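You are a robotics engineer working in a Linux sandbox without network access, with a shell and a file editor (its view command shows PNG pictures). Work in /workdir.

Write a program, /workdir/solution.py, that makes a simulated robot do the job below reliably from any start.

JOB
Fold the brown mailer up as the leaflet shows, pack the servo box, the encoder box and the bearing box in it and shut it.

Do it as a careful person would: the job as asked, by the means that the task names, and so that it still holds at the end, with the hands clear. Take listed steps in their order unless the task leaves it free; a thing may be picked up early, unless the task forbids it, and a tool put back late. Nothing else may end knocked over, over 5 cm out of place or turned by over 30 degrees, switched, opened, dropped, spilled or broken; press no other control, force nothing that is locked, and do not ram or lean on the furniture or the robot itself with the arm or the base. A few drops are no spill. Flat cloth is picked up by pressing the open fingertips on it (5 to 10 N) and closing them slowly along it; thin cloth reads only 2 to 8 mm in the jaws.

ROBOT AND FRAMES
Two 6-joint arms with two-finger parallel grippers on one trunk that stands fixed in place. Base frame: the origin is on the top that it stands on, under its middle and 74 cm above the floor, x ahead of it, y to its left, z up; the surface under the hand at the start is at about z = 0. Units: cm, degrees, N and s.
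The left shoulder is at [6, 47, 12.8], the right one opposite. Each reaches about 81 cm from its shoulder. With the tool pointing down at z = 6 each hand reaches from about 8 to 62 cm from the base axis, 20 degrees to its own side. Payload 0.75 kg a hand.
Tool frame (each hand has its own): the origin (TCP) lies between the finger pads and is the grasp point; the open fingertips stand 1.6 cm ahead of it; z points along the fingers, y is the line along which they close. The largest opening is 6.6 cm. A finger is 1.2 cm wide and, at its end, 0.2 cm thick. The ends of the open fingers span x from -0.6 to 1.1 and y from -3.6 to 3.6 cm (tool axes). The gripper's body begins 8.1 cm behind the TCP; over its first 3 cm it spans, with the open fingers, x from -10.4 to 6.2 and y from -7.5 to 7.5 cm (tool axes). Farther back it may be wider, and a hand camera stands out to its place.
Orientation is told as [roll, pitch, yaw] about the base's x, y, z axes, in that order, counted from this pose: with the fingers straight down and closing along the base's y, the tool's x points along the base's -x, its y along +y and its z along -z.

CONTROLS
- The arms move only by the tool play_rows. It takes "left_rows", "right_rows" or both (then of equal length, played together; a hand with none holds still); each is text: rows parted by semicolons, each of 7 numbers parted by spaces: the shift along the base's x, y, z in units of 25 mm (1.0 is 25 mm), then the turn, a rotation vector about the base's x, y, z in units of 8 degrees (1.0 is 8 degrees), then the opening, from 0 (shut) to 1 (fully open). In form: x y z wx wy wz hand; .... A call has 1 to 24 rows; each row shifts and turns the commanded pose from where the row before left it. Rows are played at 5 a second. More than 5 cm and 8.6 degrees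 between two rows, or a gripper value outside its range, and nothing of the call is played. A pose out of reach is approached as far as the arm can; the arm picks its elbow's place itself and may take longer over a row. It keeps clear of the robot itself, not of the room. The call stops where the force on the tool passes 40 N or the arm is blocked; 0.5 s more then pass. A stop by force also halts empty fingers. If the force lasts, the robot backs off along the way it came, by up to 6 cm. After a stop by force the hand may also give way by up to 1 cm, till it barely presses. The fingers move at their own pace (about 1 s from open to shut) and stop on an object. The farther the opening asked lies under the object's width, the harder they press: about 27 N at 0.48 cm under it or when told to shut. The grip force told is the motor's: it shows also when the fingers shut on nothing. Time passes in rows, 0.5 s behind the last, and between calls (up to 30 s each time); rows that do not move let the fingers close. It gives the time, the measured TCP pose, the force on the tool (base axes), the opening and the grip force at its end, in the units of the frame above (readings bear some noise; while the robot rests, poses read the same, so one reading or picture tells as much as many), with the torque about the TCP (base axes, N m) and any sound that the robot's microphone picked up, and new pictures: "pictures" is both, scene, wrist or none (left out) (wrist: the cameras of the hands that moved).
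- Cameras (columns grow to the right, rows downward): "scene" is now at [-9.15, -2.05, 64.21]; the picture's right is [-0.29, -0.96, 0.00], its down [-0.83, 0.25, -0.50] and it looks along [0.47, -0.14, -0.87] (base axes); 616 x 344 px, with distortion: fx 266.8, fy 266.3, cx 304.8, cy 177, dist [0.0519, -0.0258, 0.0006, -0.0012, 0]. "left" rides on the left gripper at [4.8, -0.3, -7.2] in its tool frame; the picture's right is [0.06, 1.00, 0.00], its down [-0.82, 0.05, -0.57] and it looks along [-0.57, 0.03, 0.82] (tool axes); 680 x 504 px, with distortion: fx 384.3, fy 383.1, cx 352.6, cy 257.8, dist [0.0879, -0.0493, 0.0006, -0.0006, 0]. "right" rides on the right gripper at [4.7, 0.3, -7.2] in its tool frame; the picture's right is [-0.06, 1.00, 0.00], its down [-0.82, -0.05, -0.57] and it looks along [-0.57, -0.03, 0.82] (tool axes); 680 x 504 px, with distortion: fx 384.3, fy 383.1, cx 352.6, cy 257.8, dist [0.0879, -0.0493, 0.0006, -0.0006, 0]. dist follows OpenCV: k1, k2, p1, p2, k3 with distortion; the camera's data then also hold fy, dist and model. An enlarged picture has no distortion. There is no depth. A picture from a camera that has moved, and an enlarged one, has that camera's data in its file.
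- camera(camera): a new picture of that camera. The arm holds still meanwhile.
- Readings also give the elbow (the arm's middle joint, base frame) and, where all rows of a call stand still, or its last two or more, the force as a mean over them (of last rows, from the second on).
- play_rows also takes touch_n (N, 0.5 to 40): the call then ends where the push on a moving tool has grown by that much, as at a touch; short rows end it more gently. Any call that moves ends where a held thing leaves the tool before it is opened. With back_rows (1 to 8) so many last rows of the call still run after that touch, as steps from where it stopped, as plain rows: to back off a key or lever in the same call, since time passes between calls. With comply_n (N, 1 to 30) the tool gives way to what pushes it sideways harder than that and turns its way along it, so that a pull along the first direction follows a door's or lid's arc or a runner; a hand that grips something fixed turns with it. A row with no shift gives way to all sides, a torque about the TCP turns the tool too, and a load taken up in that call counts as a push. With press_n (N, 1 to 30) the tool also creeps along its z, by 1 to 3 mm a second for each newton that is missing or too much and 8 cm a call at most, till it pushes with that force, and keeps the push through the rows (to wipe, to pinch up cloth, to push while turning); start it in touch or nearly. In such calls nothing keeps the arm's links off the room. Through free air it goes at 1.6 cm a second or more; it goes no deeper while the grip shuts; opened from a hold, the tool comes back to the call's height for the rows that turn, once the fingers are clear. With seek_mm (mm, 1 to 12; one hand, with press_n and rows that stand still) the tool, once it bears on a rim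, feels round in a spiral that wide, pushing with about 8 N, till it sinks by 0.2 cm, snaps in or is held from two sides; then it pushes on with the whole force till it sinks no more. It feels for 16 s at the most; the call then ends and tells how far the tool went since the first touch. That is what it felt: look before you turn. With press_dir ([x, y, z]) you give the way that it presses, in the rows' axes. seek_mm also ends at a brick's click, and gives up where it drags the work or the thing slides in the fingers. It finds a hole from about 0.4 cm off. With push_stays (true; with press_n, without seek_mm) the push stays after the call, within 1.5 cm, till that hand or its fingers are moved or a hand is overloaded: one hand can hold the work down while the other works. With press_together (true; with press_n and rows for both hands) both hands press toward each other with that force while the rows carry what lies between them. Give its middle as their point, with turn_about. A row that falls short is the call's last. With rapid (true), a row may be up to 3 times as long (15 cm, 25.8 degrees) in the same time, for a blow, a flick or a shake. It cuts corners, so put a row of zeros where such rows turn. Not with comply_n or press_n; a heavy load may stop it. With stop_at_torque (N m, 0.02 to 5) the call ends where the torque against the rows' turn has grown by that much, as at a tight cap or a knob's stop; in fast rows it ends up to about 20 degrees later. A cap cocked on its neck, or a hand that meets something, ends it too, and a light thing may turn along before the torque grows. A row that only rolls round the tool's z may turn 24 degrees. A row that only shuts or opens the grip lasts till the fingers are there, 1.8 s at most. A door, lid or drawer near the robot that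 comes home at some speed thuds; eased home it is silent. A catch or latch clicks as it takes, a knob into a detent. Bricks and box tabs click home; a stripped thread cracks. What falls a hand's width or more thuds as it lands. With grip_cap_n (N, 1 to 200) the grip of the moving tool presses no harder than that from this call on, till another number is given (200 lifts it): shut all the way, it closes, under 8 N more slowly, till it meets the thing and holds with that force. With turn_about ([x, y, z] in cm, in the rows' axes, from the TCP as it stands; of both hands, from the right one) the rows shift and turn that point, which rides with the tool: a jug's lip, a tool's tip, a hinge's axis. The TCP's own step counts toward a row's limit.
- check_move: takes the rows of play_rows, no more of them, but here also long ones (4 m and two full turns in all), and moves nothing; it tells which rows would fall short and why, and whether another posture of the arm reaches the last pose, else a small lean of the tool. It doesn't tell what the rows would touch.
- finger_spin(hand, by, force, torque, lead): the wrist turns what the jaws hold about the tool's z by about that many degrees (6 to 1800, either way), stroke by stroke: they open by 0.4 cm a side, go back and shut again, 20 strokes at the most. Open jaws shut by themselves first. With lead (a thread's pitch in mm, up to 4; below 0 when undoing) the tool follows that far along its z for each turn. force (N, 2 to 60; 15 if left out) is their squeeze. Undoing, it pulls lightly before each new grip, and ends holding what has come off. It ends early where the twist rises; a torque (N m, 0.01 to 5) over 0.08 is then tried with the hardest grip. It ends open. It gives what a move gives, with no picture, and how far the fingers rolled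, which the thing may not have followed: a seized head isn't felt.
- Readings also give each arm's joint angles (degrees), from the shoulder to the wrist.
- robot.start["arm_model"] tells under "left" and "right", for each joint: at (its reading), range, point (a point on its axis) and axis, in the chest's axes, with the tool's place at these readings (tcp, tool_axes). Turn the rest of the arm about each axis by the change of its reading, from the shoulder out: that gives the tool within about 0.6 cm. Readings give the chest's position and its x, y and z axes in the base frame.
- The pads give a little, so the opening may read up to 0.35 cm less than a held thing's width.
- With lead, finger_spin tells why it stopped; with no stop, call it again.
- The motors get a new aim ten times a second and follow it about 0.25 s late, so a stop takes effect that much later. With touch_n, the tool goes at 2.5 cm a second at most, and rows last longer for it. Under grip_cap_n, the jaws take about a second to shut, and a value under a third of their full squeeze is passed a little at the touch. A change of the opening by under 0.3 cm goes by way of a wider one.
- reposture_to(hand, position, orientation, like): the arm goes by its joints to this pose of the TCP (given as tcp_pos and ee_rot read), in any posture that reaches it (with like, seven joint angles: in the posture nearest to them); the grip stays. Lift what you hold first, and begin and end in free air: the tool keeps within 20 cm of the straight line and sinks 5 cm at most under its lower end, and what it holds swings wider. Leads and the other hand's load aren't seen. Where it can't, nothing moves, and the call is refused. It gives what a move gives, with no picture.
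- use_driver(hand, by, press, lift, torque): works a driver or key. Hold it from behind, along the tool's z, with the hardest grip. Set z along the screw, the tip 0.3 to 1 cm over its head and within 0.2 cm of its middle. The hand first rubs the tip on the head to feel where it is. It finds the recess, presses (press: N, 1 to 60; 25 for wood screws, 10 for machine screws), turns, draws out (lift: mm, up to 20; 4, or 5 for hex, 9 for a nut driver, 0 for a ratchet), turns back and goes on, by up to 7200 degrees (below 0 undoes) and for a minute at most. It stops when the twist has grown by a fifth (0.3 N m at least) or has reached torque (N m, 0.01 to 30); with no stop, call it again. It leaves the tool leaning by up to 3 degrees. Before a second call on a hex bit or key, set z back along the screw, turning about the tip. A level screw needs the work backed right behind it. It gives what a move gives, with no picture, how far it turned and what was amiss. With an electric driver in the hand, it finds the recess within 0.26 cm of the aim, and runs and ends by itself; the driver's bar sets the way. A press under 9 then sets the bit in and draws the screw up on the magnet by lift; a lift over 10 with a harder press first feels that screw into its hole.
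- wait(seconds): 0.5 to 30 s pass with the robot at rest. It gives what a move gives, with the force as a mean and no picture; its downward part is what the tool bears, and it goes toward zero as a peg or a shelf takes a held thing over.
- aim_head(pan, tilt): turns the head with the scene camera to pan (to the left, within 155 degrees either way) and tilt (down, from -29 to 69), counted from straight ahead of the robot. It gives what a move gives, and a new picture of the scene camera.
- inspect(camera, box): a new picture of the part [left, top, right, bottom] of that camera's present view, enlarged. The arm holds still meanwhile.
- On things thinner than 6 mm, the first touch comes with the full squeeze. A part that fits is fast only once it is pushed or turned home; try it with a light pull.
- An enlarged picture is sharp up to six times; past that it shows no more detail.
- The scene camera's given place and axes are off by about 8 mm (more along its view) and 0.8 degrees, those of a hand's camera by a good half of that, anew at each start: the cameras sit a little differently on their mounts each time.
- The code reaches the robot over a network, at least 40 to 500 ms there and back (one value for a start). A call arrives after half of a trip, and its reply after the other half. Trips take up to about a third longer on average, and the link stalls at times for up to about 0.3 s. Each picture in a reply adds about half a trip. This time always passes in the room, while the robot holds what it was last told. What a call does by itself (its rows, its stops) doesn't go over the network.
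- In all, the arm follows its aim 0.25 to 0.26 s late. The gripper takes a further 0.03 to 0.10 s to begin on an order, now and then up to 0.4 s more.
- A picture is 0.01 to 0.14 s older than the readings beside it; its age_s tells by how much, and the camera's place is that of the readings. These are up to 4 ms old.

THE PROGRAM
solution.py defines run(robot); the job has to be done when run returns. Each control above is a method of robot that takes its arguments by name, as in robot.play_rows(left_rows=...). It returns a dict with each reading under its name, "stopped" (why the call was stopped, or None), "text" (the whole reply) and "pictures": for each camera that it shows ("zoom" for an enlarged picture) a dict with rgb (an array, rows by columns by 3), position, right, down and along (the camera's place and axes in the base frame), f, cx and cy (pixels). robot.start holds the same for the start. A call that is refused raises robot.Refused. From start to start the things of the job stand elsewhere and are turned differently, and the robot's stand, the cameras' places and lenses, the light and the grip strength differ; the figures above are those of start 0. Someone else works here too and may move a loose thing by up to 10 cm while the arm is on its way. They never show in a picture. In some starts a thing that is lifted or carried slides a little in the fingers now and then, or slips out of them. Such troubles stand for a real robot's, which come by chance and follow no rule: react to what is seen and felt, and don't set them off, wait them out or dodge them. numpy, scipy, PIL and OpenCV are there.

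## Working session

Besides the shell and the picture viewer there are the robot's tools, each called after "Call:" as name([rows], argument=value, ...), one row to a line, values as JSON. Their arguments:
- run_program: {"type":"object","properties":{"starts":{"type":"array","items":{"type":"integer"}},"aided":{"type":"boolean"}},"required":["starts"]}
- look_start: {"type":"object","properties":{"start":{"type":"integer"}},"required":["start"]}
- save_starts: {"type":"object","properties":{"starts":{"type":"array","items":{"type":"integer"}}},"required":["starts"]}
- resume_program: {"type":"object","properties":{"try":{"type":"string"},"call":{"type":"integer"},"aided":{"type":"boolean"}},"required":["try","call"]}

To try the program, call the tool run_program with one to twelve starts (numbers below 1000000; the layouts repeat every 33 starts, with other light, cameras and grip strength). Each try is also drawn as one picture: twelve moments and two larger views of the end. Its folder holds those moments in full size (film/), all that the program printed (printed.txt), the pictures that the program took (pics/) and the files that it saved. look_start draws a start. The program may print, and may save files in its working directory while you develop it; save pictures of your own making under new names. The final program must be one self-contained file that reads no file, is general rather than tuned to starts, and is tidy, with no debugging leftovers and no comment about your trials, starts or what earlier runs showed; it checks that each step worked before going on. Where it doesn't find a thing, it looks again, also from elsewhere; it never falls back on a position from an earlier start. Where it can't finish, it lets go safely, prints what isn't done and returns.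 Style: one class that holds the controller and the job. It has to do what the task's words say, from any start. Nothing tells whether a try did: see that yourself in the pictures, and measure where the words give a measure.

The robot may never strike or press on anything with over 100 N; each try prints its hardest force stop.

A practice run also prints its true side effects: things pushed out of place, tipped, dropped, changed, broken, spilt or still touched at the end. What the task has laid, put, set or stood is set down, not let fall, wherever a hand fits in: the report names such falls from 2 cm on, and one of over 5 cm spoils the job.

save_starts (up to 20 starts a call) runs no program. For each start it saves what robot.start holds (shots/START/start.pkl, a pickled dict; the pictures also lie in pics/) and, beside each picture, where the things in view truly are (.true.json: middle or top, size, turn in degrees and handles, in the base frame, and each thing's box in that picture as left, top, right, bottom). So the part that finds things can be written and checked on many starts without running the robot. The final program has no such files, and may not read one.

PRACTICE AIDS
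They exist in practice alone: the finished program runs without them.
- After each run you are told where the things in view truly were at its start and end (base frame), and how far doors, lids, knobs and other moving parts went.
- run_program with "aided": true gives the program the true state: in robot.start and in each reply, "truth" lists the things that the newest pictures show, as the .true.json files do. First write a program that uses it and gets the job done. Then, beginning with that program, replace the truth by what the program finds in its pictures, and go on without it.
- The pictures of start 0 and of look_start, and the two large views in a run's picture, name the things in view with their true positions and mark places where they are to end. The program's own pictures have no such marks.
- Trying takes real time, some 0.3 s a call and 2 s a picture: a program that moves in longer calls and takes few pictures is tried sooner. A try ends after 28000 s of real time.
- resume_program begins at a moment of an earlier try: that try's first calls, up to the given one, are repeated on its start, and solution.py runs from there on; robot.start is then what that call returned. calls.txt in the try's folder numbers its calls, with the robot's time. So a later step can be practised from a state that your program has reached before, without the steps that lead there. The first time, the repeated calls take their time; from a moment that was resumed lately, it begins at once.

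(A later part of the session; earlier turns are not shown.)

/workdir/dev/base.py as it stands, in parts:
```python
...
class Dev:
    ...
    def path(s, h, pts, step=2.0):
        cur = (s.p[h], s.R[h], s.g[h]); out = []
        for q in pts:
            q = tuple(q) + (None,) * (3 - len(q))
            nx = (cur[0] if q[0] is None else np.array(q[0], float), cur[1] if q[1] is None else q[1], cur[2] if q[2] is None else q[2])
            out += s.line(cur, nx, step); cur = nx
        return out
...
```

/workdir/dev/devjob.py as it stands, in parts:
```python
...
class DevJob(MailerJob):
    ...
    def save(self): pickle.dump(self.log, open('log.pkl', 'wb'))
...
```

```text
truly, parts that move: brown mailer right front ear turns from 90 (shut) to 0 (open) degrees: -0 at the start, -62.4 to 148.5 on the way, 89.6 at the end; brown mailer right wall top turns from 90 (shut) to 0 (open) degrees: 0 at the start, 0 to 99.3 on the way, 80 at the end; brown mailer right inner wall turns from 90 (shut) to 0 (open) degrees: 0 at the start, 0 to 110.9 on the way, 99.4 at the end; brown mailer right outer wall turns from 90 (shut) to 0 (open) degrees: -0 at the start, -0.9 to 90.3 on the way, 89.7 at the end; brown mailer front wall turns from 90 (shut) to 0 (open) degrees: 0 at the start, -2 to 157.6 on the way, 89.2 at the end; brown mailer left front ear turns from 90 (shut) to 0 (open) degrees: -0 at the start, -62.4 to 148.8 on the way, 89.6 at the end; brown mailer right back ear turns from 90 (shut) to 0 (open) degrees: 0 at the start, -64.8 to 149.9 on the way, 89.6 at the end; brown mailer left outer wall turns from 90 (shut) to 0 (open) degrees: 0 at the start, -0.1 to 90.3 on the way, 89.7 at the end
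The mailer is folded, packed and shut.

start 133: the program ran to its end; ended at 1395 s after 619 calls; force stops 0; side effects: none; picture: runs/083_start133/film.png
truly, at the start (base frame, cm): brown mailer middle [19.6, -4.1, 0.2], turned 90.0 degrees; servo box middle [28.1, -50.8, 0.9], turned 49.0 degrees; brown mailer inside top [19.2, -4.2, 0.3], turned 90.0 degrees; encoder box middle [31.8, 18.3, 0.8], turned 112.0 degrees; bearing box middle [1.8, 20.1, 0.8], turned 39.0 degrees; brown mailer right front ear middle [29.6, 9.4, 0.2], turned to -0.0 degrees (shut 90.0, open 0.0); brown mailer front wall middle [29.8, -4.1, 0.2], turned to 0.0 degrees (shut 90.0, open 0.0); brown mailer right outer wall middle [19.4, 10.4, 0.2], turned to -0.0 degrees (shut 90.0, open 0.0); brown mailer right wall top middle [19.4, 14.3, 0.2], turned to 0.0 degrees (shut 90.0, open 0.0); brown mailer right inner wall middle [19.4, 18.3, 0.2], turned to 0.0 degrees (shut 90.0, open 0.0); brown mailer left front ear middle [29.8, -17.6, 0.2], turned to -0.0 degrees (shut 90.0, open 0.0); brown mailer left wall top middle [19.7, -22.6, 0.2], turned to 0.0 degrees (shut 90.0, open 0.0); brown mailer left outer wall middle [19.7, -18.6, 0.2], turned to 0.0 degrees (shut 90.0, open 0.0); brown mailer left inner wall middle [19.7, -26.6, 0.2], turned to 0.0 degrees (shut 90.0, open 0.0); brown mailer right back ear middle [9.3, 9.3, 0.2], turned to 0.0 degrees (shut 90.0, open 0.0); brown mailer back wall middle [9.2, -4.2, 0.2], turned to -0.0 degrees (shut 90.0, open 0.0)
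truly, at the end (base frame, cm): brown mailer middle [23.6, -2.7, 0.2], turned 91.0 degrees; servo box middle [24.4, -7.9, 1.2], turned 1.0 degrees; brown mailer inside top [23.2, -2.7, 0.3], turned 91.0 degrees; encoder box middle [24.2, -2.6, 1.1], turned 180.0 degrees; bearing box middle [24.5, 2.8, 1.1], turned 0.0 degrees; brown mailer left wall top middle [23.8, -13.2, 7.5], turned to 84.1 degrees (shut 90.0, open 0.0); brown mailer left outer wall middle [23.8, -13.5, 3.8], turned to 89.7 degrees (shut 90.0, open 0.0); brown mailer left inner wall middle [23.7, -12.8, 3.9], turned to 95.3 degrees (shut 90.0, open 0.0); brown mailer left lid wing middle [23.7, -12.2, 4.5], turned to 93.3 degrees (shut 90.0, open 0.0); brown mailer right wall top middle [23.5, 7.8, 7.5], turned to 84.2 degrees (shut 90.0, open 0.0); brown mailer right outer wall middle [23.4, 8.2, 3.8], turned to 89.7 degrees (shut 90.0, open 0.0); brown mailer right inner wall middle [23.5, 7.5, 3.9], turned to 95.2 degrees (shut 90.0, open 0.0); brown mailer right lid wing middle [23.4, 6.9, 4.5], turned to 92.6 degrees (shut 90.0, open 0.0); brown mailer lid middle [23.6, -2.7, 7.2], turned to 91.0 degrees (shut 90.0, open 0.0); brown mailer front wall middle [30.3, -2.6, 3.8], turned to 89.2 degrees (shut 90.0, open 0.0); brown mailer tuck flap middle [30.0, -2.6, 3.7], turned to 88.7 degrees (shut 90.0, open 0.0)
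truly, parts that move: brown mailer right front ear turns from 90 (shut) to 0 (open) degrees: -0 at the start, -67.8 to 149.8 on the way, 89.6 at the end; brown mailer front wall turns from 90 (shut) to 0 (open) degrees: 0 at the start, -2 to 159.6 on the way, 89.2 at the end; brown mailer right outer wall turns from 90 (shut) to 0 (open) degrees: -0 at the start, -1 to 90.3 on the way, 89.7 at the end; brown mailer right wall top turns from 90 (shut) to 0 (open) degrees: 0 at the start, 0 to 99.1 on the way, 84.2 at the end; brown mailer right inner wall turns from 90 (shut) to 0 (open) degrees: 0 at the start, 0 to 109.3 on the way, 95.2 at the end; brown mailer left front ear turns from 90 (shut) to 0 (open) degrees: -0 at the start, -67.8 to 148.1 on the way, 89.6 at the end; brown mailer left wall top turns from 90 (shut) to 0 (open) degrees: 0 at the start, -0.1 to 99.5 on the way, 84.1 at the end; brown mailer left outer wall turns from 90 (shut) to 0 (open) degrees: 0 at the start, -0.1 to 90.3 on the way, 89.7 at the end
Trying to clear the boxes away: the bearing box is not between the fingers.
The mailer is folded, packed and shut.

start 134: the program ran to its end; ended at 1630 s after 611 calls; force stops 0; side effects: none; picture: runs/083_start134/film.png
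truly, at the start (base frame, cm): brown mailer middle [22.1, -9.5, 0.2], turned 90.0 degrees; servo box middle [24.7, -49.2, 0.9], turned -103.0 degrees; brown mailer inside top [21.7, -9.5, 0.3], turned 90.0 degrees; encoder box middle [10.1, 16.5, 0.8], turned -176.0 degrees; bearing box middle [30.8, 25.7, 0.8], turned 0.0 degrees; brown mailer right front ear middle [32.4, 4.0, 0.2], turned to -0.0 degrees (shut 90.0, open 0.0); brown mailer left front ear middle [32.2, -23.0, 0.2], turned to -0.0 degrees (shut 90.0, open 0.0); brown mailer right outer wall middle [22.2, 5.0, 0.2], turned to -0.0 degrees (shut 90.0, open 0.0); brown mailer front wall middle [32.4, -9.5, 0.2], turned to 0.0 degrees (shut 90.0, open 0.0); brown mailer right wall top middle [22.2, 9.0, 0.2], turned to 0.0 degrees (shut 90.0, open 0.0); brown mailer right inner wall middle [22.3, 12.9, 0.2], turned to 0.0 degrees (shut 90.0, open 0.0); brown mailer left outer wall middle [22.0, -24.0, 0.2], turned to 0.0 degrees (shut 90.0, open 0.0); brown mailer left wall top middle [22.0, -28.0, 0.2], turned to 0.0 degrees (shut 90.0, open 0.0); brown mailer left inner wall middle [22.0, -31.9, 0.2], turned to 0.0 degrees (shut 90.0, open 0.0); brown mailer right back ear middle [12.0, 4.1, 0.2], turned to 0.0 degrees (shut 90.0, open 0.0); brown mailer left back ear middle [11.9, -22.9, 0.2], turned to 0.0 degrees (shut 90.0, open 0.0)
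truly, at the end (base frame, cm): brown mailer middle [23.9, -2.7, 0.2], turned 91.0 degrees; servo box middle [24.7, -7.9, 1.2], turned -179.0 degrees; brown mailer inside top [23.5, -2.7, 0.3], turned 91.0 degrees; encoder box middle [24.6, -2.7, 1.1], turned -179.0 degrees; bearing box middle [24.7, 2.7, 1.1], turned 0.0 degrees; brown mailer left wall top middle [24.1, -13.2, 7.5], turned to 80.4 degrees (shut 90.0, open 0.0); brown mailer left outer wall middle [24.1, -13.5, 3.8], turned to 89.7 degrees (shut 90.0, open 0.0); brown mailer left inner wall middle [24.1, -12.8, 4.0], turned to 98.9 degrees (shut 90.0, open 0.0); brown mailer left lid wing middle [24.0, -12.2, 4.5], turned to 93.5 degrees (shut 90.0, open 0.0); brown mailer right wall top middle [23.7, 7.9, 7.5], turned to 83.6 degrees (shut 90.0, open 0.0); brown mailer right outer wall middle [23.7, 8.2, 3.8], turned to 89.7 degrees (shut 90.0, open 0.0); brown mailer right inner wall middle [23.7, 7.5, 3.9], turned to 95.8 degrees (shut 90.0, open 0.0); brown mailer right lid wing middle [23.6, 6.9, 4.5], turned to 91.9 degrees (shut 90.0, open 0.0); brown mailer lid middle [23.8, -2.7, 7.2], turned to 91.0 degrees (shut 90.0, open 0.0); brown mailer front wall middle [30.6, -2.5, 3.8], turned to 88.9 degrees (shut 90.0, open 0.0); brown mailer tuck flap middle [30.3, -2.5, 3.7], turned to 88.7 degrees (shut 90.0, open 0.0)
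truly, parts that move: brown mailer right front ear turns from 90 (shut) to 0 (open) degrees: -0 at the start, -63.7 to 148.1 on the way, 89.6 at the end; brown mailer left front ear turns from 90 (shut) to 0 (open) degrees: -0 at the start, -63.7 to 151.3 on the way, 89.6 at the end; brown mailer right outer wall turns from 90 (shut) to 0 (open) degrees: -0 at the start, -1 to 90.3 on the way, 89.7 at the end; brown mailer front wall turns from 90 (shut) to 0 (open) degrees: 0 at the start, -2 to 157.8 on the way, 88.9 at the end; brown mailer right wall top turns from 90 (shut) to 0 (open) degrees: 0 at the start, 0 to 99.1 on the way, 83.6 at the end; brown mailer right inner wall turns from 90 (shut) to 0 (open) degrees: 0 at the start, 0 to 109.6 on the way, 95.8 at the end; brown mailer left outer wall turns from 90 (shut) to 0 (open) degrees: 0 at the start, -0.1 to 90.4 on the way, 89.7 at the end; brown mailer left wall top turns from 90 (shut) to 0 (open) degrees: 0 at the start, -0.1 to 99.2 on the way, 80.4 at the end
Trying to clear the boxes away: the encoder box is no longer where it was.
The mailer is folded, packed and shut.

start 135: the program ran to its end; ended at 1434 s after 639 calls; force stops 0; side effects: none; picture: runs/083_start135/film.png
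truly, at the start (base frame, cm): brown mailer middle [26.9, -11.2, 0.2], turned 112.0 degrees; servo box middle [20.1, -45.0, 0.9], turned -133.0 degrees; brown mailer inside top [26.5, -11.3, 0.3], turned 112.0 degrees; encoder box middle [22.8, 25.1, 0.8], turned -129.0 degrees; bearing box middle [10.3, 32.3, 0.8], turned -127.0 degrees; brown mailer right front ear middle [31.3, 5.1, 0.2], turned to -0.0 degrees (shut 90.0, open 0.0); brown mailer left front ear middle [41.3, -20.0, 0.2], turned to -0.0 degrees (shut 90.0, open 0.0); brown mailer left outer wall middle [32.2, -24.6, 0.2], turned to 0.0 degrees (shut 90.0, open 0.0); brown mailer left wall top middle [33.7, -28.4, 0.2], turned to 0.0 degrees (shut 90.0, open 0.0); brown mailer front wall middle [36.4, -7.4, 0.2], turned to 0.0 degrees (shut 90.0, open 0.0); brown mailer right outer wall middle [21.5, 2.3, 0.2], turned to -0.0 degrees (shut 90.0, open 0.0); brown mailer left inner wall middle [35.1, -32.0, 0.2], turned to 0.0 degrees (shut 90.0, open 0.0); brown mailer right wall top middle [20.0, 6.0, 0.2], turned to 0.0 degrees (shut 90.0, open 0.0); brown mailer right inner wall middle [18.6, 9.7, 0.2], turned to 0.0 degrees (shut 90.0, open 0.0); brown mailer left back ear middle [22.4, -27.5, 0.2], turned to 0.0 degrees (shut 90.0, open 0.0); brown mailer back wall middle [17.3, -15.0, 0.2], turned to -0.0 degrees (shut 90.0, open 0.0)
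truly, at the end (base frame, cm): brown mailer middle [23.6, -2.8, 0.2], turned 90.0 degrees; servo box middle [24.2, -8.2, 1.2], turned -180.0 degrees; brown mailer inside top [23.2, -2.8, 0.3], turned 90.0 degrees; encoder box middle [24.4, -2.8, 1.1], turned -180.0 degrees; bearing box middle [24.3, 2.6, 1.1], turned -179.0 degrees; brown mailer left wall top middle [23.6, -13.3, 7.5], turned to 82.8 degrees (shut 90.0, open 0.0); brown mailer left outer wall middle [23.6, -13.7, 3.8], turned to 89.7 degrees (shut 90.0, open 0.0); brown mailer left inner wall middle [23.6, -13.0, 3.9], turned to 96.6 degrees (shut 90.0, open 0.0); brown mailer left lid wing middle [23.6, -12.4, 4.5], turned to 93.7 degrees (shut 90.0, open 0.0); brown mailer right wall top middle [23.5, 7.7, 7.5], turned to 82.1 degrees (shut 90.0, open 0.0); brown mailer right outer wall middle [23.5, 8.0, 3.8], turned to 89.7 degrees (shut 90.0, open 0.0); brown mailer right inner wall middle [23.5, 7.3, 3.9], turned to 97.2 degrees (shut 90.0, open 0.0); brown mailer right lid wing middle [23.4, 6.9, 4.5], turned to 90.2 degrees (shut 90.0, open 0.0); brown mailer lid middle [23.5, -2.8, 7.2], turned to 91.0 degrees (shut 90.0, open 0.0); brown mailer front wall middle [30.3, -2.8, 3.8], turned to 88.9 degrees (shut 90.0, open 0.0); brown mailer back wall middle [17.0, -2.9, 3.8], turned to 91.0 degrees (shut 90.0, open 0.0)
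truly, parts that move: brown mailer right front ear turns from 90 (shut) to 0 (open) degrees: -0 at the start, -69.9 to 148 on the way, 89.6 at the end; brown mailer left front ear turns from 90 (shut) to 0 (open) degrees: -0 at the start, -69.9 to 148.1 on the way, 89.6 at the end; brown mailer left outer wall turns from 90 (shut) to 0 (open) degrees: 0 at the start, -0.1 to 90.3 on the way, 89.7 at the end; brown mailer left wall top turns from 90 (shut) to 0 (open) degrees: 0 at the start, 0 to 99.8 on the way, 82.8 at the end; brown mailer front wall turns from 90 (shut) to 0 (open) degrees: 0 at the start, -2.1 to 159.9 on the way, 88.9 at the end; brown mailer right outer wall turns from 90 (shut) to 0 (open) degrees: -0 at the start, -0.9 to 90.3 on the way, 89.7 at the end; brown mailer left inner wall turns from 90 (shut) to 0 (open) degrees: 0 at the start, -0.1 to 109.5 on the way, 96.6 at the end; brown mailer right wall top turns from 90 (shut) to 0 (open) degrees: 0 at the start, 0 to 99.4 on the way, 82.1 at the end
The mailer is folded, packed and shut.

start 136: the program ran to its end; ended at 1450 s after 656 calls; force stops 0; side effects: none; picture: runs/083_start136/film.png
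truly, at the start (base frame, cm): brown mailer middle [22.0, -3.1, 0.2], turned 85.0 degrees; servo box middle [19.5, -35.8, 0.9], turned -45.0 degrees; brown mailer inside top [21.6, -3.1, 0.3], turned 85.0 degrees; encoder box middle [18.9, 27.8, 0.8], turned 60.0 degrees; bearing box middle [26.8, 29.1, 0.8], turned -69.0 degrees; brown mailer left front ear middle [31.0, -17.4, 0.2], turned to -0.0 degrees (shut 90.0, open 0.0); brown mailer front wall middle [32.2, -4.0, 0.2], turned to 0.0 degrees (shut 90.0, open 0.0); brown mailer left outer wall middle [20.8, -17.6, 0.2], turned to 0.0 degrees (shut 90.0, open 0.0); brown mailer left wall top middle [20.4, -21.5, 0.2], turned to 0.0 degrees (shut 90.0, open 0.0); brown mailer right front ear middle [33.2, 9.5, 0.2], turned to -0.0 degrees (shut 90.0, open 0.0); brown mailer right wall top middle [23.5, 15.3, 0.2], turned to 0.0 degrees (shut 90.0, open 0.0); brown mailer right inner wall middle [23.8, 19.2, 0.2], turned to 0.0 degrees (shut 90.0, open 0.0); brown mailer right outer wall middle [23.2, 11.3, 0.2], turned to -0.0 degrees (shut 90.0, open 0.0); brown mailer left inner wall middle [20.1, -25.4, 0.2], turned to 0.0 degrees (shut 90.0, open 0.0); brown mailer left back ear middle [10.7, -15.7, 0.2], turned to 0.0 degrees (shut 90.0, open 0.0); brown mailer back wall middle [11.7, -2.2, 0.2], turned to -0.0 degrees (shut 90.0, open 0.0)
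truly, at the end (base frame, cm): brown mailer middle [23.7, -2.7, 0.2], turned 92.0 degrees; servo box middle [24.6, -8.0, 1.2], turned 1.0 degrees; brown mailer inside top [23.3, -2.7, 0.3], turned 92.0 degrees; encoder box middle [24.5, -2.6, 1.1], turned 1.0 degrees; bearing box middle [24.5, 2.6, 1.1], turned 3.0 degrees; brown mailer left wall top middle [24.0, -13.2, 7.5], turned to 80.4 degrees (shut 90.0, open 0.0); brown mailer left outer wall middle [24.0, -13.6, 3.8], turned to 89.7 degrees (shut 90.0, open 0.0); brown mailer left inner wall middle [24.0, -12.9, 4.0], turned to 98.9 degrees (shut 90.0, open 0.0); brown mailer right wall top middle [23.4, 7.8, 7.5], turned to 82.4 degrees (shut 90.0, open 0.0); brown mailer right outer wall middle [23.3, 8.1, 3.8], turned to 89.7 degrees (shut 90.0, open 0.0); brown mailer right inner wall middle [23.4, 7.4, 3.9], turned to 96.9 degrees (shut 90.0, open 0.0); brown mailer right lid wing middle [23.3, 6.9, 4.5], turned to 90.5 degrees (shut 90.0, open 0.0); brown mailer lid middle [23.7, -2.7, 7.2], turned to 91.0 degrees (shut 90.0, open 0.0); brown mailer front wall middle [30.4, -2.5, 3.8], turned to 88.8 degrees (shut 90.0, open 0.0); brown mailer tuck flap middle [30.1, -2.5, 3.7], turned to 88.7 degrees (shut 90.0, open 0.0); brown mailer back wall middle [17.1, -2.9, 3.8], turned to 91.0 degrees (shut 90.0, open 0.0)
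truly, parts that move: brown mailer left front ear turns from 90 (shut) to 0 (open) degrees: -0 at the start, -68.1 to 151.4 on the way, 89.6 at the end; brown mailer front wall turns from 90 (shut) to 0 (open) degrees: 0 at the start, -2 to 159.4 on the way, 88.8 at the end; brown mailer left outer wall turns from 90 (shut) to 0 (open) degrees: 0 at the start, -0.1 to 90.3 on the way, 89.7 at the end; brown mailer left wall top turns from 90 (shut) to 0 (open) degrees: 0 at the start, -0.1 to 99.6 on the way, 80.4 at the end; brown mailer right front ear turns from 90 (shut) to 0 (open) degrees: -0 at the start, -68.1 to 149.5 on the way, 89.6 at the end; brown mailer right wall top turns from 90 (shut) to 0 (open) degrees: 0 at the start, 0 to 99.2 on the way, 82.4 at the end; brown mailer right inner wall turns from 90 (shut) to 0 (open) degrees: 0 at the start, 0 to 110.8 on the way, 96.9 at the end; brown mailer right outer wall turns from 90 (shut) to 0 (open) degrees: -0 at the start, -0.7 to 90.3 on the way, 89.7 at the end
Trying to pack the encoder box: the encoder box is not between the fingers.
The mailer is folded, packed and shut.

start 137: the program ran to its end; ended at 1411 s after 622 calls; force stops 0; side effects: none; picture: runs/083_start137/film.png
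truly, at the start (base frame, cm): brown mailer middle [27.7, -6.7, 0.2], turned 103.0 degrees; servo box middle [21.3, -42.9, 0.9], turned 14.0 degrees; brown mailer inside top [27.3, -6.8, 0.3], turned 103.0 degrees; encoder box middle [32.6, 23.6, 0.8], turned -113.0 degrees; bearing box middle [18.4, 30.7, 0.8], turned 174.0 degrees; brown mailer right front ear middle [34.6, 8.7, 0.2], turned to -0.0 degrees (shut 90.0, open 0.0); brown mailer right inner wall middle [22.7, 15.1, 0.2], turned to 0.0 degrees (shut 90.0, open 0.0); brown mailer right wall top middle [23.5, 11.3, 0.2], turned to 0.0 degrees (shut 90.0, open 0.0); brown mailer right outer wall middle [24.4, 7.4, 0.2], turned to -0.0 degrees (shut 90.0, open 0.0); brown mailer left outer wall middle [30.9, -20.9, 0.2], turned to 0.0 degrees (shut 90.0, open 0.0); brown mailer front wall middle [37.7, -4.4, 0.2], turned to 0.0 degrees (shut 90.0, open 0.0); brown mailer left wall top middle [31.8, -24.8, 0.2], turned to 0.0 degrees (shut 90.0, open 0.0); brown mailer left front ear middle [40.6, -17.6, 0.2], turned to -0.0 degrees (shut 90.0, open 0.0); brown mailer left inner wall middle [32.7, -28.6, 0.2], turned to 0.0 degrees (shut 90.0, open 0.0); brown mailer left back ear middle [20.8, -22.2, 0.2], turned to 0.0 degrees (shut 90.0, open 0.0); brown mailer back wall middle [17.6, -9.0, 0.2], turned to -0.0 degrees (shut 90.0, open 0.0)
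truly, at the end (base frame, cm): brown mailer middle [23.9, -2.6, 0.2], turned 91.0 degrees; servo box middle [24.9, -7.9, 1.2], turned 1.0 degrees; brown mailer inside top [23.5, -2.6, 0.3], turned 91.0 degrees; encoder box middle [24.6, -2.7, 1.1], turned -178.0 degrees; bearing box middle [24.7, 2.6, 1.1], turned -179.0 degrees; brown mailer left wall top middle [24.1, -13.1, 7.5], turned to 80.4 degrees (shut 90.0, open 0.0); brown mailer left outer wall middle [24.2, -13.5, 3.8], turned to 89.7 degrees (shut 90.0, open 0.0); brown mailer left inner wall middle [24.1, -12.7, 4.0], turned to 99.0 degrees (shut 90.0, open 0.0); brown mailer left lid wing middle [24.1, -12.1, 4.5], turned to 93.5 degrees (shut 90.0, open 0.0); brown mailer right wall top middle [23.6, 7.9, 7.5], turned to 85.1 degrees (shut 90.0, open 0.0); brown mailer right outer wall middle [23.6, 8.2, 3.8], turned to 89.6 degrees (shut 90.0, open 0.0); brown mailer right inner wall middle [23.6, 7.5, 3.9], turned to 94.3 degrees (shut 90.0, open 0.0); brown mailer right lid wing middle [23.6, 6.9, 4.5], turned to 92.9 degrees (shut 90.0, open 0.0); brown mailer lid middle [23.9, -2.6, 7.2], turned to 91.0 degrees (shut 90.0, open 0.0); brown mailer front wall middle [30.6, -2.4, 3.8], turned to 89.1 degrees (shut 90.0, open 0.0); brown mailer tuck flap middle [30.3, -2.5, 3.7], turned to 88.7 degrees (shut 90.0, open 0.0)
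truly, parts that move: brown mailer right front ear turns from 90 (shut) to 0 (open) degrees: -0 at the start, -66.1 to 147.5 on the way, 89.6 at the end; brown mailer right inner wall turns from 90 (shut) to 0 (open) degrees: 0 at the start, 0 to 109.5 on the way, 94.3 at the end; brown mailer right wall top turns from 90 (shut) to 0 (open) degrees: 0 at the start, 0 to 99.3 on the way, 85.1 at the end; brown mailer right outer wall turns from 90 (shut) to 0 (open) degrees: -0 at the start, -1.1 to 90.3 on the way, 89.6 at the end; brown mailer left outer wall turns from 90 (shut) to 0 (open) degrees: 0 at the start, -0.1 to 90.3 on the way, 89.7 at the end; brown mailer front wall turns from 90 (shut) to 0 (open) degrees: 0 at the start, -2 to 158.9 on the way, 89.1 at the end; brown mailer left wall top turns from 90 (shut) to 0 (open) degrees: 0 at the start, -0.1 to 99.4 on the way, 80.4 at the end; brown mailer left front ear turns from 90 (shut) to 0 (open) degrees: -0 at the start, -66.1 to 150.1 on the way, 89.6 at the end
The mailer is folded, packed and shut.

start 138: the program ran to its end; ended at 1598 s after 614 calls; force stops 0; side effects: none; picture: runs/083_start138/film.png
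truly, at the start (base frame, cm): brown mailer middle [21.2, -9.5, 0.2], turned 98.0 degrees; servo box middle [27.6, -53.1, 0.9], turned -153.0 degrees; brown mailer inside top [20.9, -9.5, 0.3], turned 98.0 degrees; encoder box middle [6.2, 29.9, 0.8], turned -47.0 degrees; bearing box middle [28.4, 28.7, 0.8], turned 19.0 degrees; brown mailer right front ear middle [29.5, 5.2, 0.2], turned to -0.0 degrees (shut 90.0, open 0.0); brown mailer right wall top middle [18.8, 8.8, 0.2], turned to 0.0 degrees (shut 90.0, open 0.0); brown mailer right inner wall middle [18.3, 12.7, 0.2], turned to 0.0 degrees (shut 90.0, open 0.0); brown mailer right outer wall middle [19.3, 4.9, 0.2], turned to -0.0 degrees (shut 90.0, open 0.0); brown mailer left front ear middle [33.1, -21.5, 0.2], turned to -0.0 degrees (shut 90.0, open 0.0); brown mailer front wall middle [31.4, -8.1, 0.2], turned to 0.0 degrees (shut 90.0, open 0.0); brown mailer left outer wall middle [23.2, -23.9, 0.2], turned to 0.0 degrees (shut 90.0, open 0.0); brown mailer left wall top middle [23.7, -27.8, 0.2], turned to 0.0 degrees (shut 90.0, open 0.0); brown mailer left inner wall middle [24.2, -31.7, 0.2], turned to 0.0 degrees (shut 90.0, open 0.0); brown mailer right back ear middle [9.4, 2.5, 0.2], turned to 0.0 degrees (shut 90.0, open 0.0); brown mailer left back ear middle [13.0, -24.2, 0.2], turned to 0.0 degrees (shut 90.0, open 0.0)
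truly, at the end (base frame, cm): brown mailer middle [22.6, -3.4, 0.2], turned 90.0 degrees; servo box middle [23.5, -8.8, 1.2], turned 180.0 degrees; brown mailer inside top [22.2, -3.4, 0.3], turned 90.0 degrees; encoder box middle [23.4, -2.9, 1.1], turned -1.0 degrees; bearing box middle [23.7, 2.5, 1.1], turned -1.0 degrees; brown mailer left wall top middle [22.6, -14.0, 7.4], turned to 91.0 degrees (shut 90.0, open 0.0); brown mailer left outer wall middle [22.6, -14.3, 3.8], turned to 89.6 degrees (shut 90.0, open 0.0); brown mailer left inner wall middle [22.6, -13.6, 3.8], turned to 88.4 degrees (shut 90.0, open 0.0); brown mailer left lid wing middle [22.6, -13.0, 4.5], turned to 93.7 degrees (shut 90.0, open 0.0); brown mailer right wall top middle [22.6, 7.1, 7.5], turned to 81.8 degrees (shut 90.0, open 0.0); brown mailer right outer wall middle [22.6, 7.4, 3.8], turned to 89.7 degrees (shut 90.0, open 0.0); brown mailer right inner wall middle [22.6, 6.7, 4.0], turned to 97.6 degrees (shut 90.0, open 0.0); brown mailer right lid wing middle [22.6, 6.3, 4.5], turned to 90.2 degrees (shut 90.0, open 0.0); brown mailer lid middle [22.6, -3.4, 7.2], turned to 91.0 degrees (shut 90.0, open 0.0); brown mailer front wall middle [29.3, -3.4, 3.8], turned to 89.2 degrees (shut 90.0, open 0.0); brown mailer tuck flap middle [29.0, -3.4, 3.7], turned to 88.7 degrees (shut 90.0, open 0.0)
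truly, parts that move: brown mailer right front ear turns from 90 (shut) to 0 (open) degrees: -0 at the start, -68.6 to 147 on the way, 89.6 at the end; brown mailer right wall top turns from 90 (shut) to 0 (open) degrees: 0 at the start, 0 to 98.8 on the way, 81.8 at the end; brown mailer right inner wall turns from 90 (shut) to 0 (open) degrees: 0 at the start, 0 to 109.3 on the way, 97.6 at the end; brown mailer right outer wall turns from 90 (shut) to 0 (open) degrees: -0 at the start, -1.1 to 90.3 on the way, 89.7 at the end; brown mailer left front ear turns from 90 (shut) to 0 (open) degrees: -0 at the start, -68.6 to 150.1 on the way, 89.6 at the end; brown mailer front wall turns from 90 (shut) to 0 (open) degrees: 0 at the start, -2.1 to 159.5 on the way, 89.2 at the end; brown mailer left outer wall turns from 90 (shut) to 0 (open) degrees: 0 at the start, -0.1 to 90.3 on the way, 89.6 at the end; brown mailer left wall top turns from 90 (shut) to 0 (open) degrees: 0 at the start, -0.1 to 99.4 on the way, 91 at the end
The mailer is folded, packed and shut.

start 139: the program ran to its end; ended at 1622 s after 609 calls; force stops 0; side effects: none; picture: runs/083_start139/film.png
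truly, at the start (base frame, cm): brown mailer middle [14.7, 15.3, 0.2], turned 107.0 degrees; servo box middle [24.1, -34.7, 0.9], turned 23.0 degrees; brown mailer inside top [14.3, 15.2, 0.3], turned 107.0 degrees; encoder box middle [26.7, 40.9, 0.8], turned -166.0 degrees; bearing box middle [31.2, 25.5, 0.8], turned 90.0 degrees; brown mailer right front ear middle [20.5, 31.2, 0.2], turned to -0.0 degrees (shut 90.0, open 0.0); brown mailer front wall middle [24.5, 18.2, 0.2], turned to 0.0 degrees (shut 90.0, open 0.0); brown mailer right outer wall middle [10.5, 29.2, 0.2], turned to -0.0 degrees (shut 90.0, open 0.0); brown mailer right wall top middle [9.3, 33.0, 0.2], turned to 0.0 degrees (shut 90.0, open 0.0); brown mailer right inner wall middle [8.2, 36.8, 0.2], turned to 0.0 degrees (shut 90.0, open 0.0); brown mailer left front ear middle [28.3, 5.3, 0.2], turned to -0.0 degrees (shut 90.0, open 0.0); brown mailer right back ear middle [1.0, 25.3, 0.2], turned to 0.0 degrees (shut 90.0, open 0.0); brown mailer back wall middle [4.8, 12.3, 0.2], turned to -0.0 degrees (shut 90.0, open 0.0); brown mailer left outer wall middle [18.8, 1.4, 0.2], turned to 0.0 degrees (shut 90.0, open 0.0)
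truly, at the end (base frame, cm): brown mailer middle [23.5, -2.7, 0.2], turned 91.0 degrees; servo box middle [24.1, -8.2, 1.2], turned 2.0 degrees; brown mailer inside top [23.1, -2.7, 0.3], turned 91.0 degrees; encoder box middle [24.3, -2.6, 1.1], turned 180.0 degrees; bearing box middle [24.2, 2.6, 1.1], turned 180.0 degrees; brown mailer left wall top middle [23.6, -13.3, 7.5], turned to 90.1 degrees (shut 90.0, open 0.0); brown mailer left outer wall middle [23.6, -13.6, 3.8], turned to 89.6 degrees (shut 90.0, open 0.0); brown mailer left inner wall middle [23.6, -12.9, 3.9], turned to 89.3 degrees (shut 90.0, open 0.0); brown mailer left lid wing middle [23.6, -12.2, 4.5], turned to 94.0 degrees (shut 90.0, open 0.0); brown mailer right wall top middle [23.4, 7.8, 7.5], turned to 80.1 degrees (shut 90.0, open 0.0); brown mailer right outer wall middle [23.4, 8.1, 3.8], turned to 89.7 degrees (shut 90.0, open 0.0); brown mailer right inner wall middle [23.4, 7.4, 4.0], turned to 99.2 degrees (shut 90.0, open 0.0); brown mailer right lid wing middle [23.3, 7.0, 4.5], turned to 90.0 degrees (shut 90.0, open 0.0); brown mailer lid middle [23.5, -2.7, 7.2], turned to 91.0 degrees (shut 90.0, open 0.0); brown mailer front wall middle [30.2, -2.7, 3.8], turned to 89.2 degrees (shut 90.0, open 0.0); brown mailer tuck flap middle [29.9, -2.7, 3.7], turned to 88.7 degrees (shut 90.0, open 0.0)
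truly, parts that move: brown mailer right front ear turns from 90 (shut) to 0 (open) degrees: -0 at the start, -69.4 to 149.6 on the way, 89.6 at the end; brown mailer front wall turns from 90 (shut) to 0 (open) degrees: 0 at the start, -1.7 to 159.9 on the way, 89.2 at the end; brown mailer right outer wall turns from 90 (shut) to 0 (open) degrees: -0 at the start, -0.9 to 90.3 on the way, 89.7 at the end; brown mailer right wall top turns from 90 (shut) to 0 (open) degrees: 0 at the start, 0 to 98.8 on the way, 80.1 at the end; brown mailer right inner wall turns from 90 (shut) to 0 (open) degrees: 0 at the start, 0 to 110.6 on the way, 99.2 at the end; brown mailer left front ear turns from 90 (shut) to 0 (open) degrees: -0 at the start, -69.4 to 145.5 on the way, 89.6 at the end; brown mailer right back ear turns from 90 (shut) to 0 (open) degrees: 0 at the start, -64.9 to 152.5 on the way, 89.6 at the end; brown mailer back wall turns from 90 (shut) to 0 (open) degrees: -0 at the start, -1.6 to 158.1 on the way, 91 at the end
The mailer is folded, packed and shut.
```

```bash
cd /workdir; cmp solution.py old/solution_src10.py && echo same; python3 -m py_compile solution.py && echo compiles; wc -l solution.py; ls runs/083_start130; ls runs/083_start130/pics | tail -20; tail -20 runs/083_start130/printed.txt
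```

```text
same
compiles
1796 solution.py
calls.txt
film
film.png
pics
printed.txt
solution.py
653_zoom.json
653_zoom.png
659_zoom.json
659_zoom.png
678_right.json
678_right.png
679_zoom.json
679_zoom.png
685_zoom.json
685_zoom.png
704_right.json
704_right.png
705_zoom.json
705_zoom.png
711_zoom.json
711_zoom.png
730_right.json
730_right.png
731_zoom.json
731_zoom.png
Stopped, could not shut the lid. Not done: shutting the lid.
```

View /workdir/runs/083_start130/film.png

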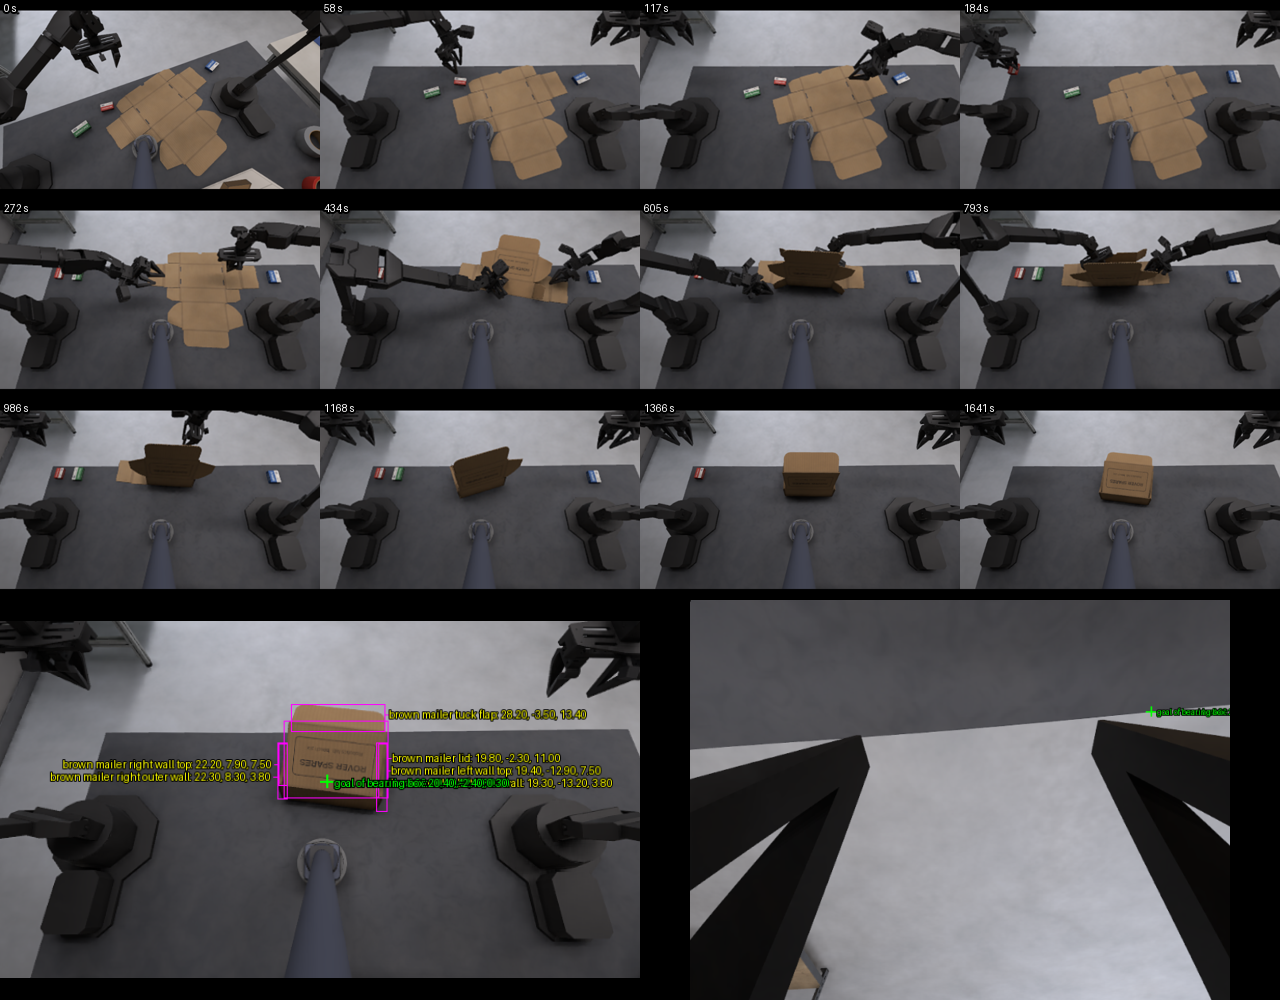

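```bash
cd /workdir; python3 - <<'E'
from PIL import Image, ImageDraw
import glob,os
fs=sorted(glob.glob('runs/083_start130/pics/*.png'))[-12:]
W,H=420,310
im=Image.new('RGB',(W*4,H*3))
d=ImageDraw.Draw(im)
for i,f in enumerate(fs):
    a=Image.open(f).convert('RGB'); a.thumbnail((W,H)); im.paste(a,((i%4)*W,(i//4)*H)); d.text(((i%4)*W+4,(i//4)*H+4),os.path.basename(f),fill=(255,255,0))
im.save('/tmp/last130.png')
E
for s in 130 131 132 133 134 135 136 137 138 139; do echo "$s: $(cmp -s solution.py runs/083_start$s/solution.py && echo samefile) $(tr '\n' '|' < runs/083_start$s/printed.txt)"; done
```

```text
130: samefile Stopped, could not shut the lid. Not done: shutting the lid.|
131: samefile The mailer is folded, packed and shut.|
132: samefile The mailer is folded, packed and shut.|
133: samefile Trying to clear the boxes away: the bearing box is not between the fingers.|The mailer is folded, packed and shut.|
134: samefile Trying to clear the boxes away: the encoder box is no longer where it was.|The mailer is folded, packed and shut.|
135: samefile The mailer is folded, packed and shut.|
136: samefile Trying to pack the encoder box: the encoder box is not between the fingers.|The mailer is folded, packed and shut.|
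137: samefile The mailer is folded, packed and shut.|
138: samefile The mailer is folded, packed and shut.|
139: samefile The mailer is folded, packed and shut.|
```

View /tmp/last130.png

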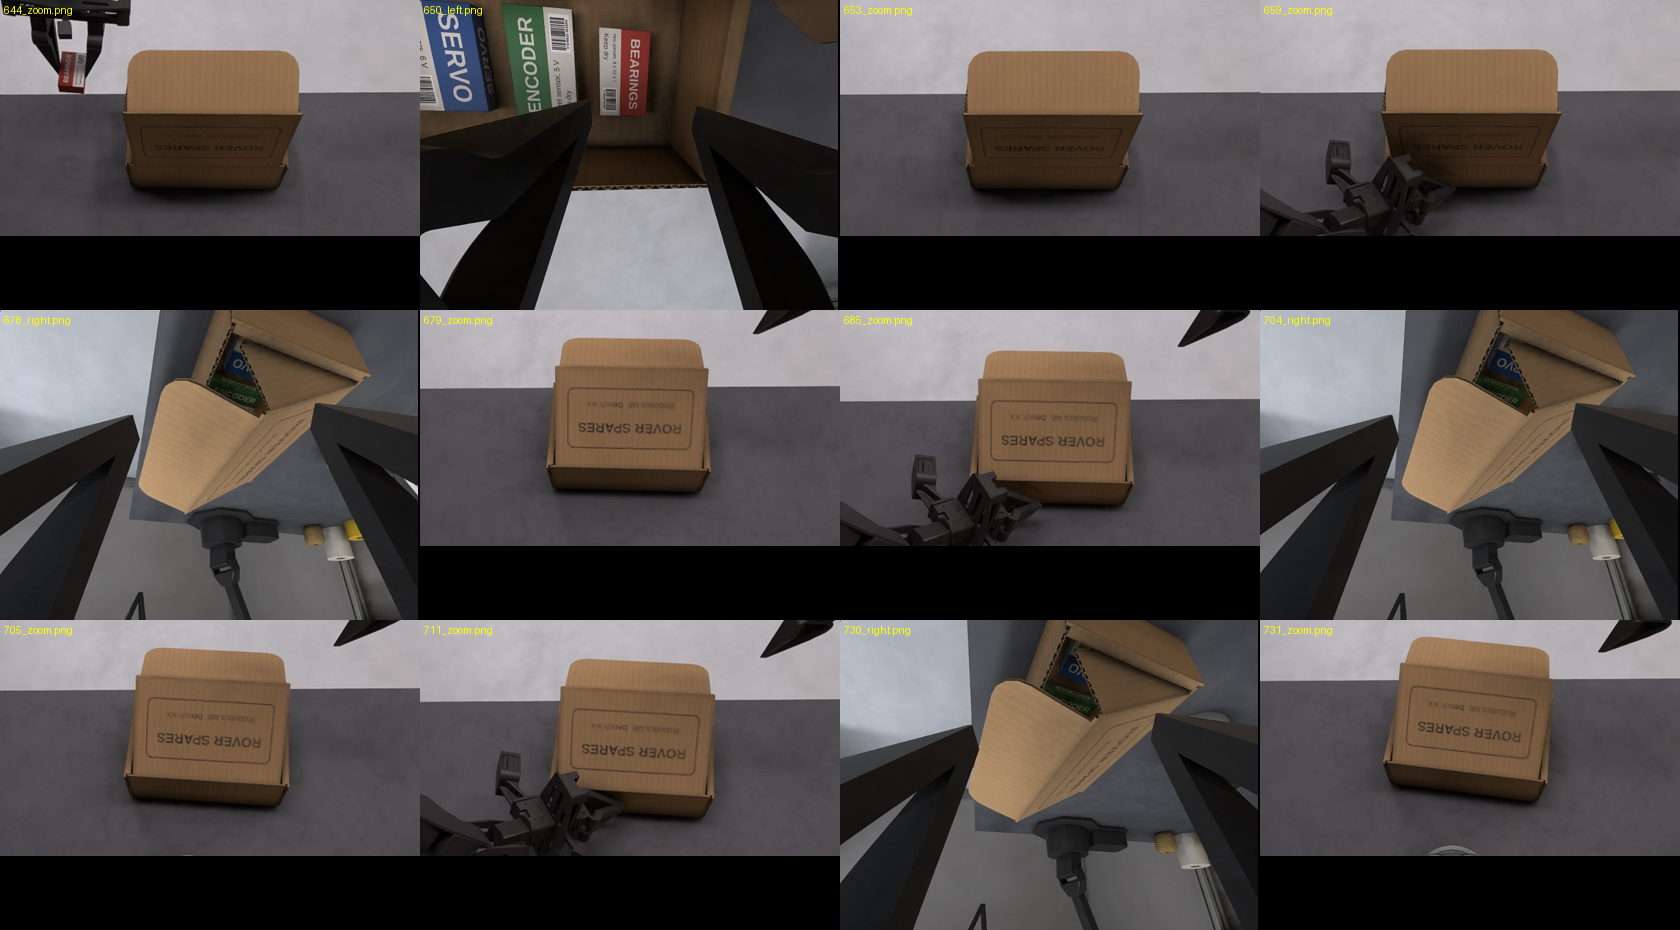

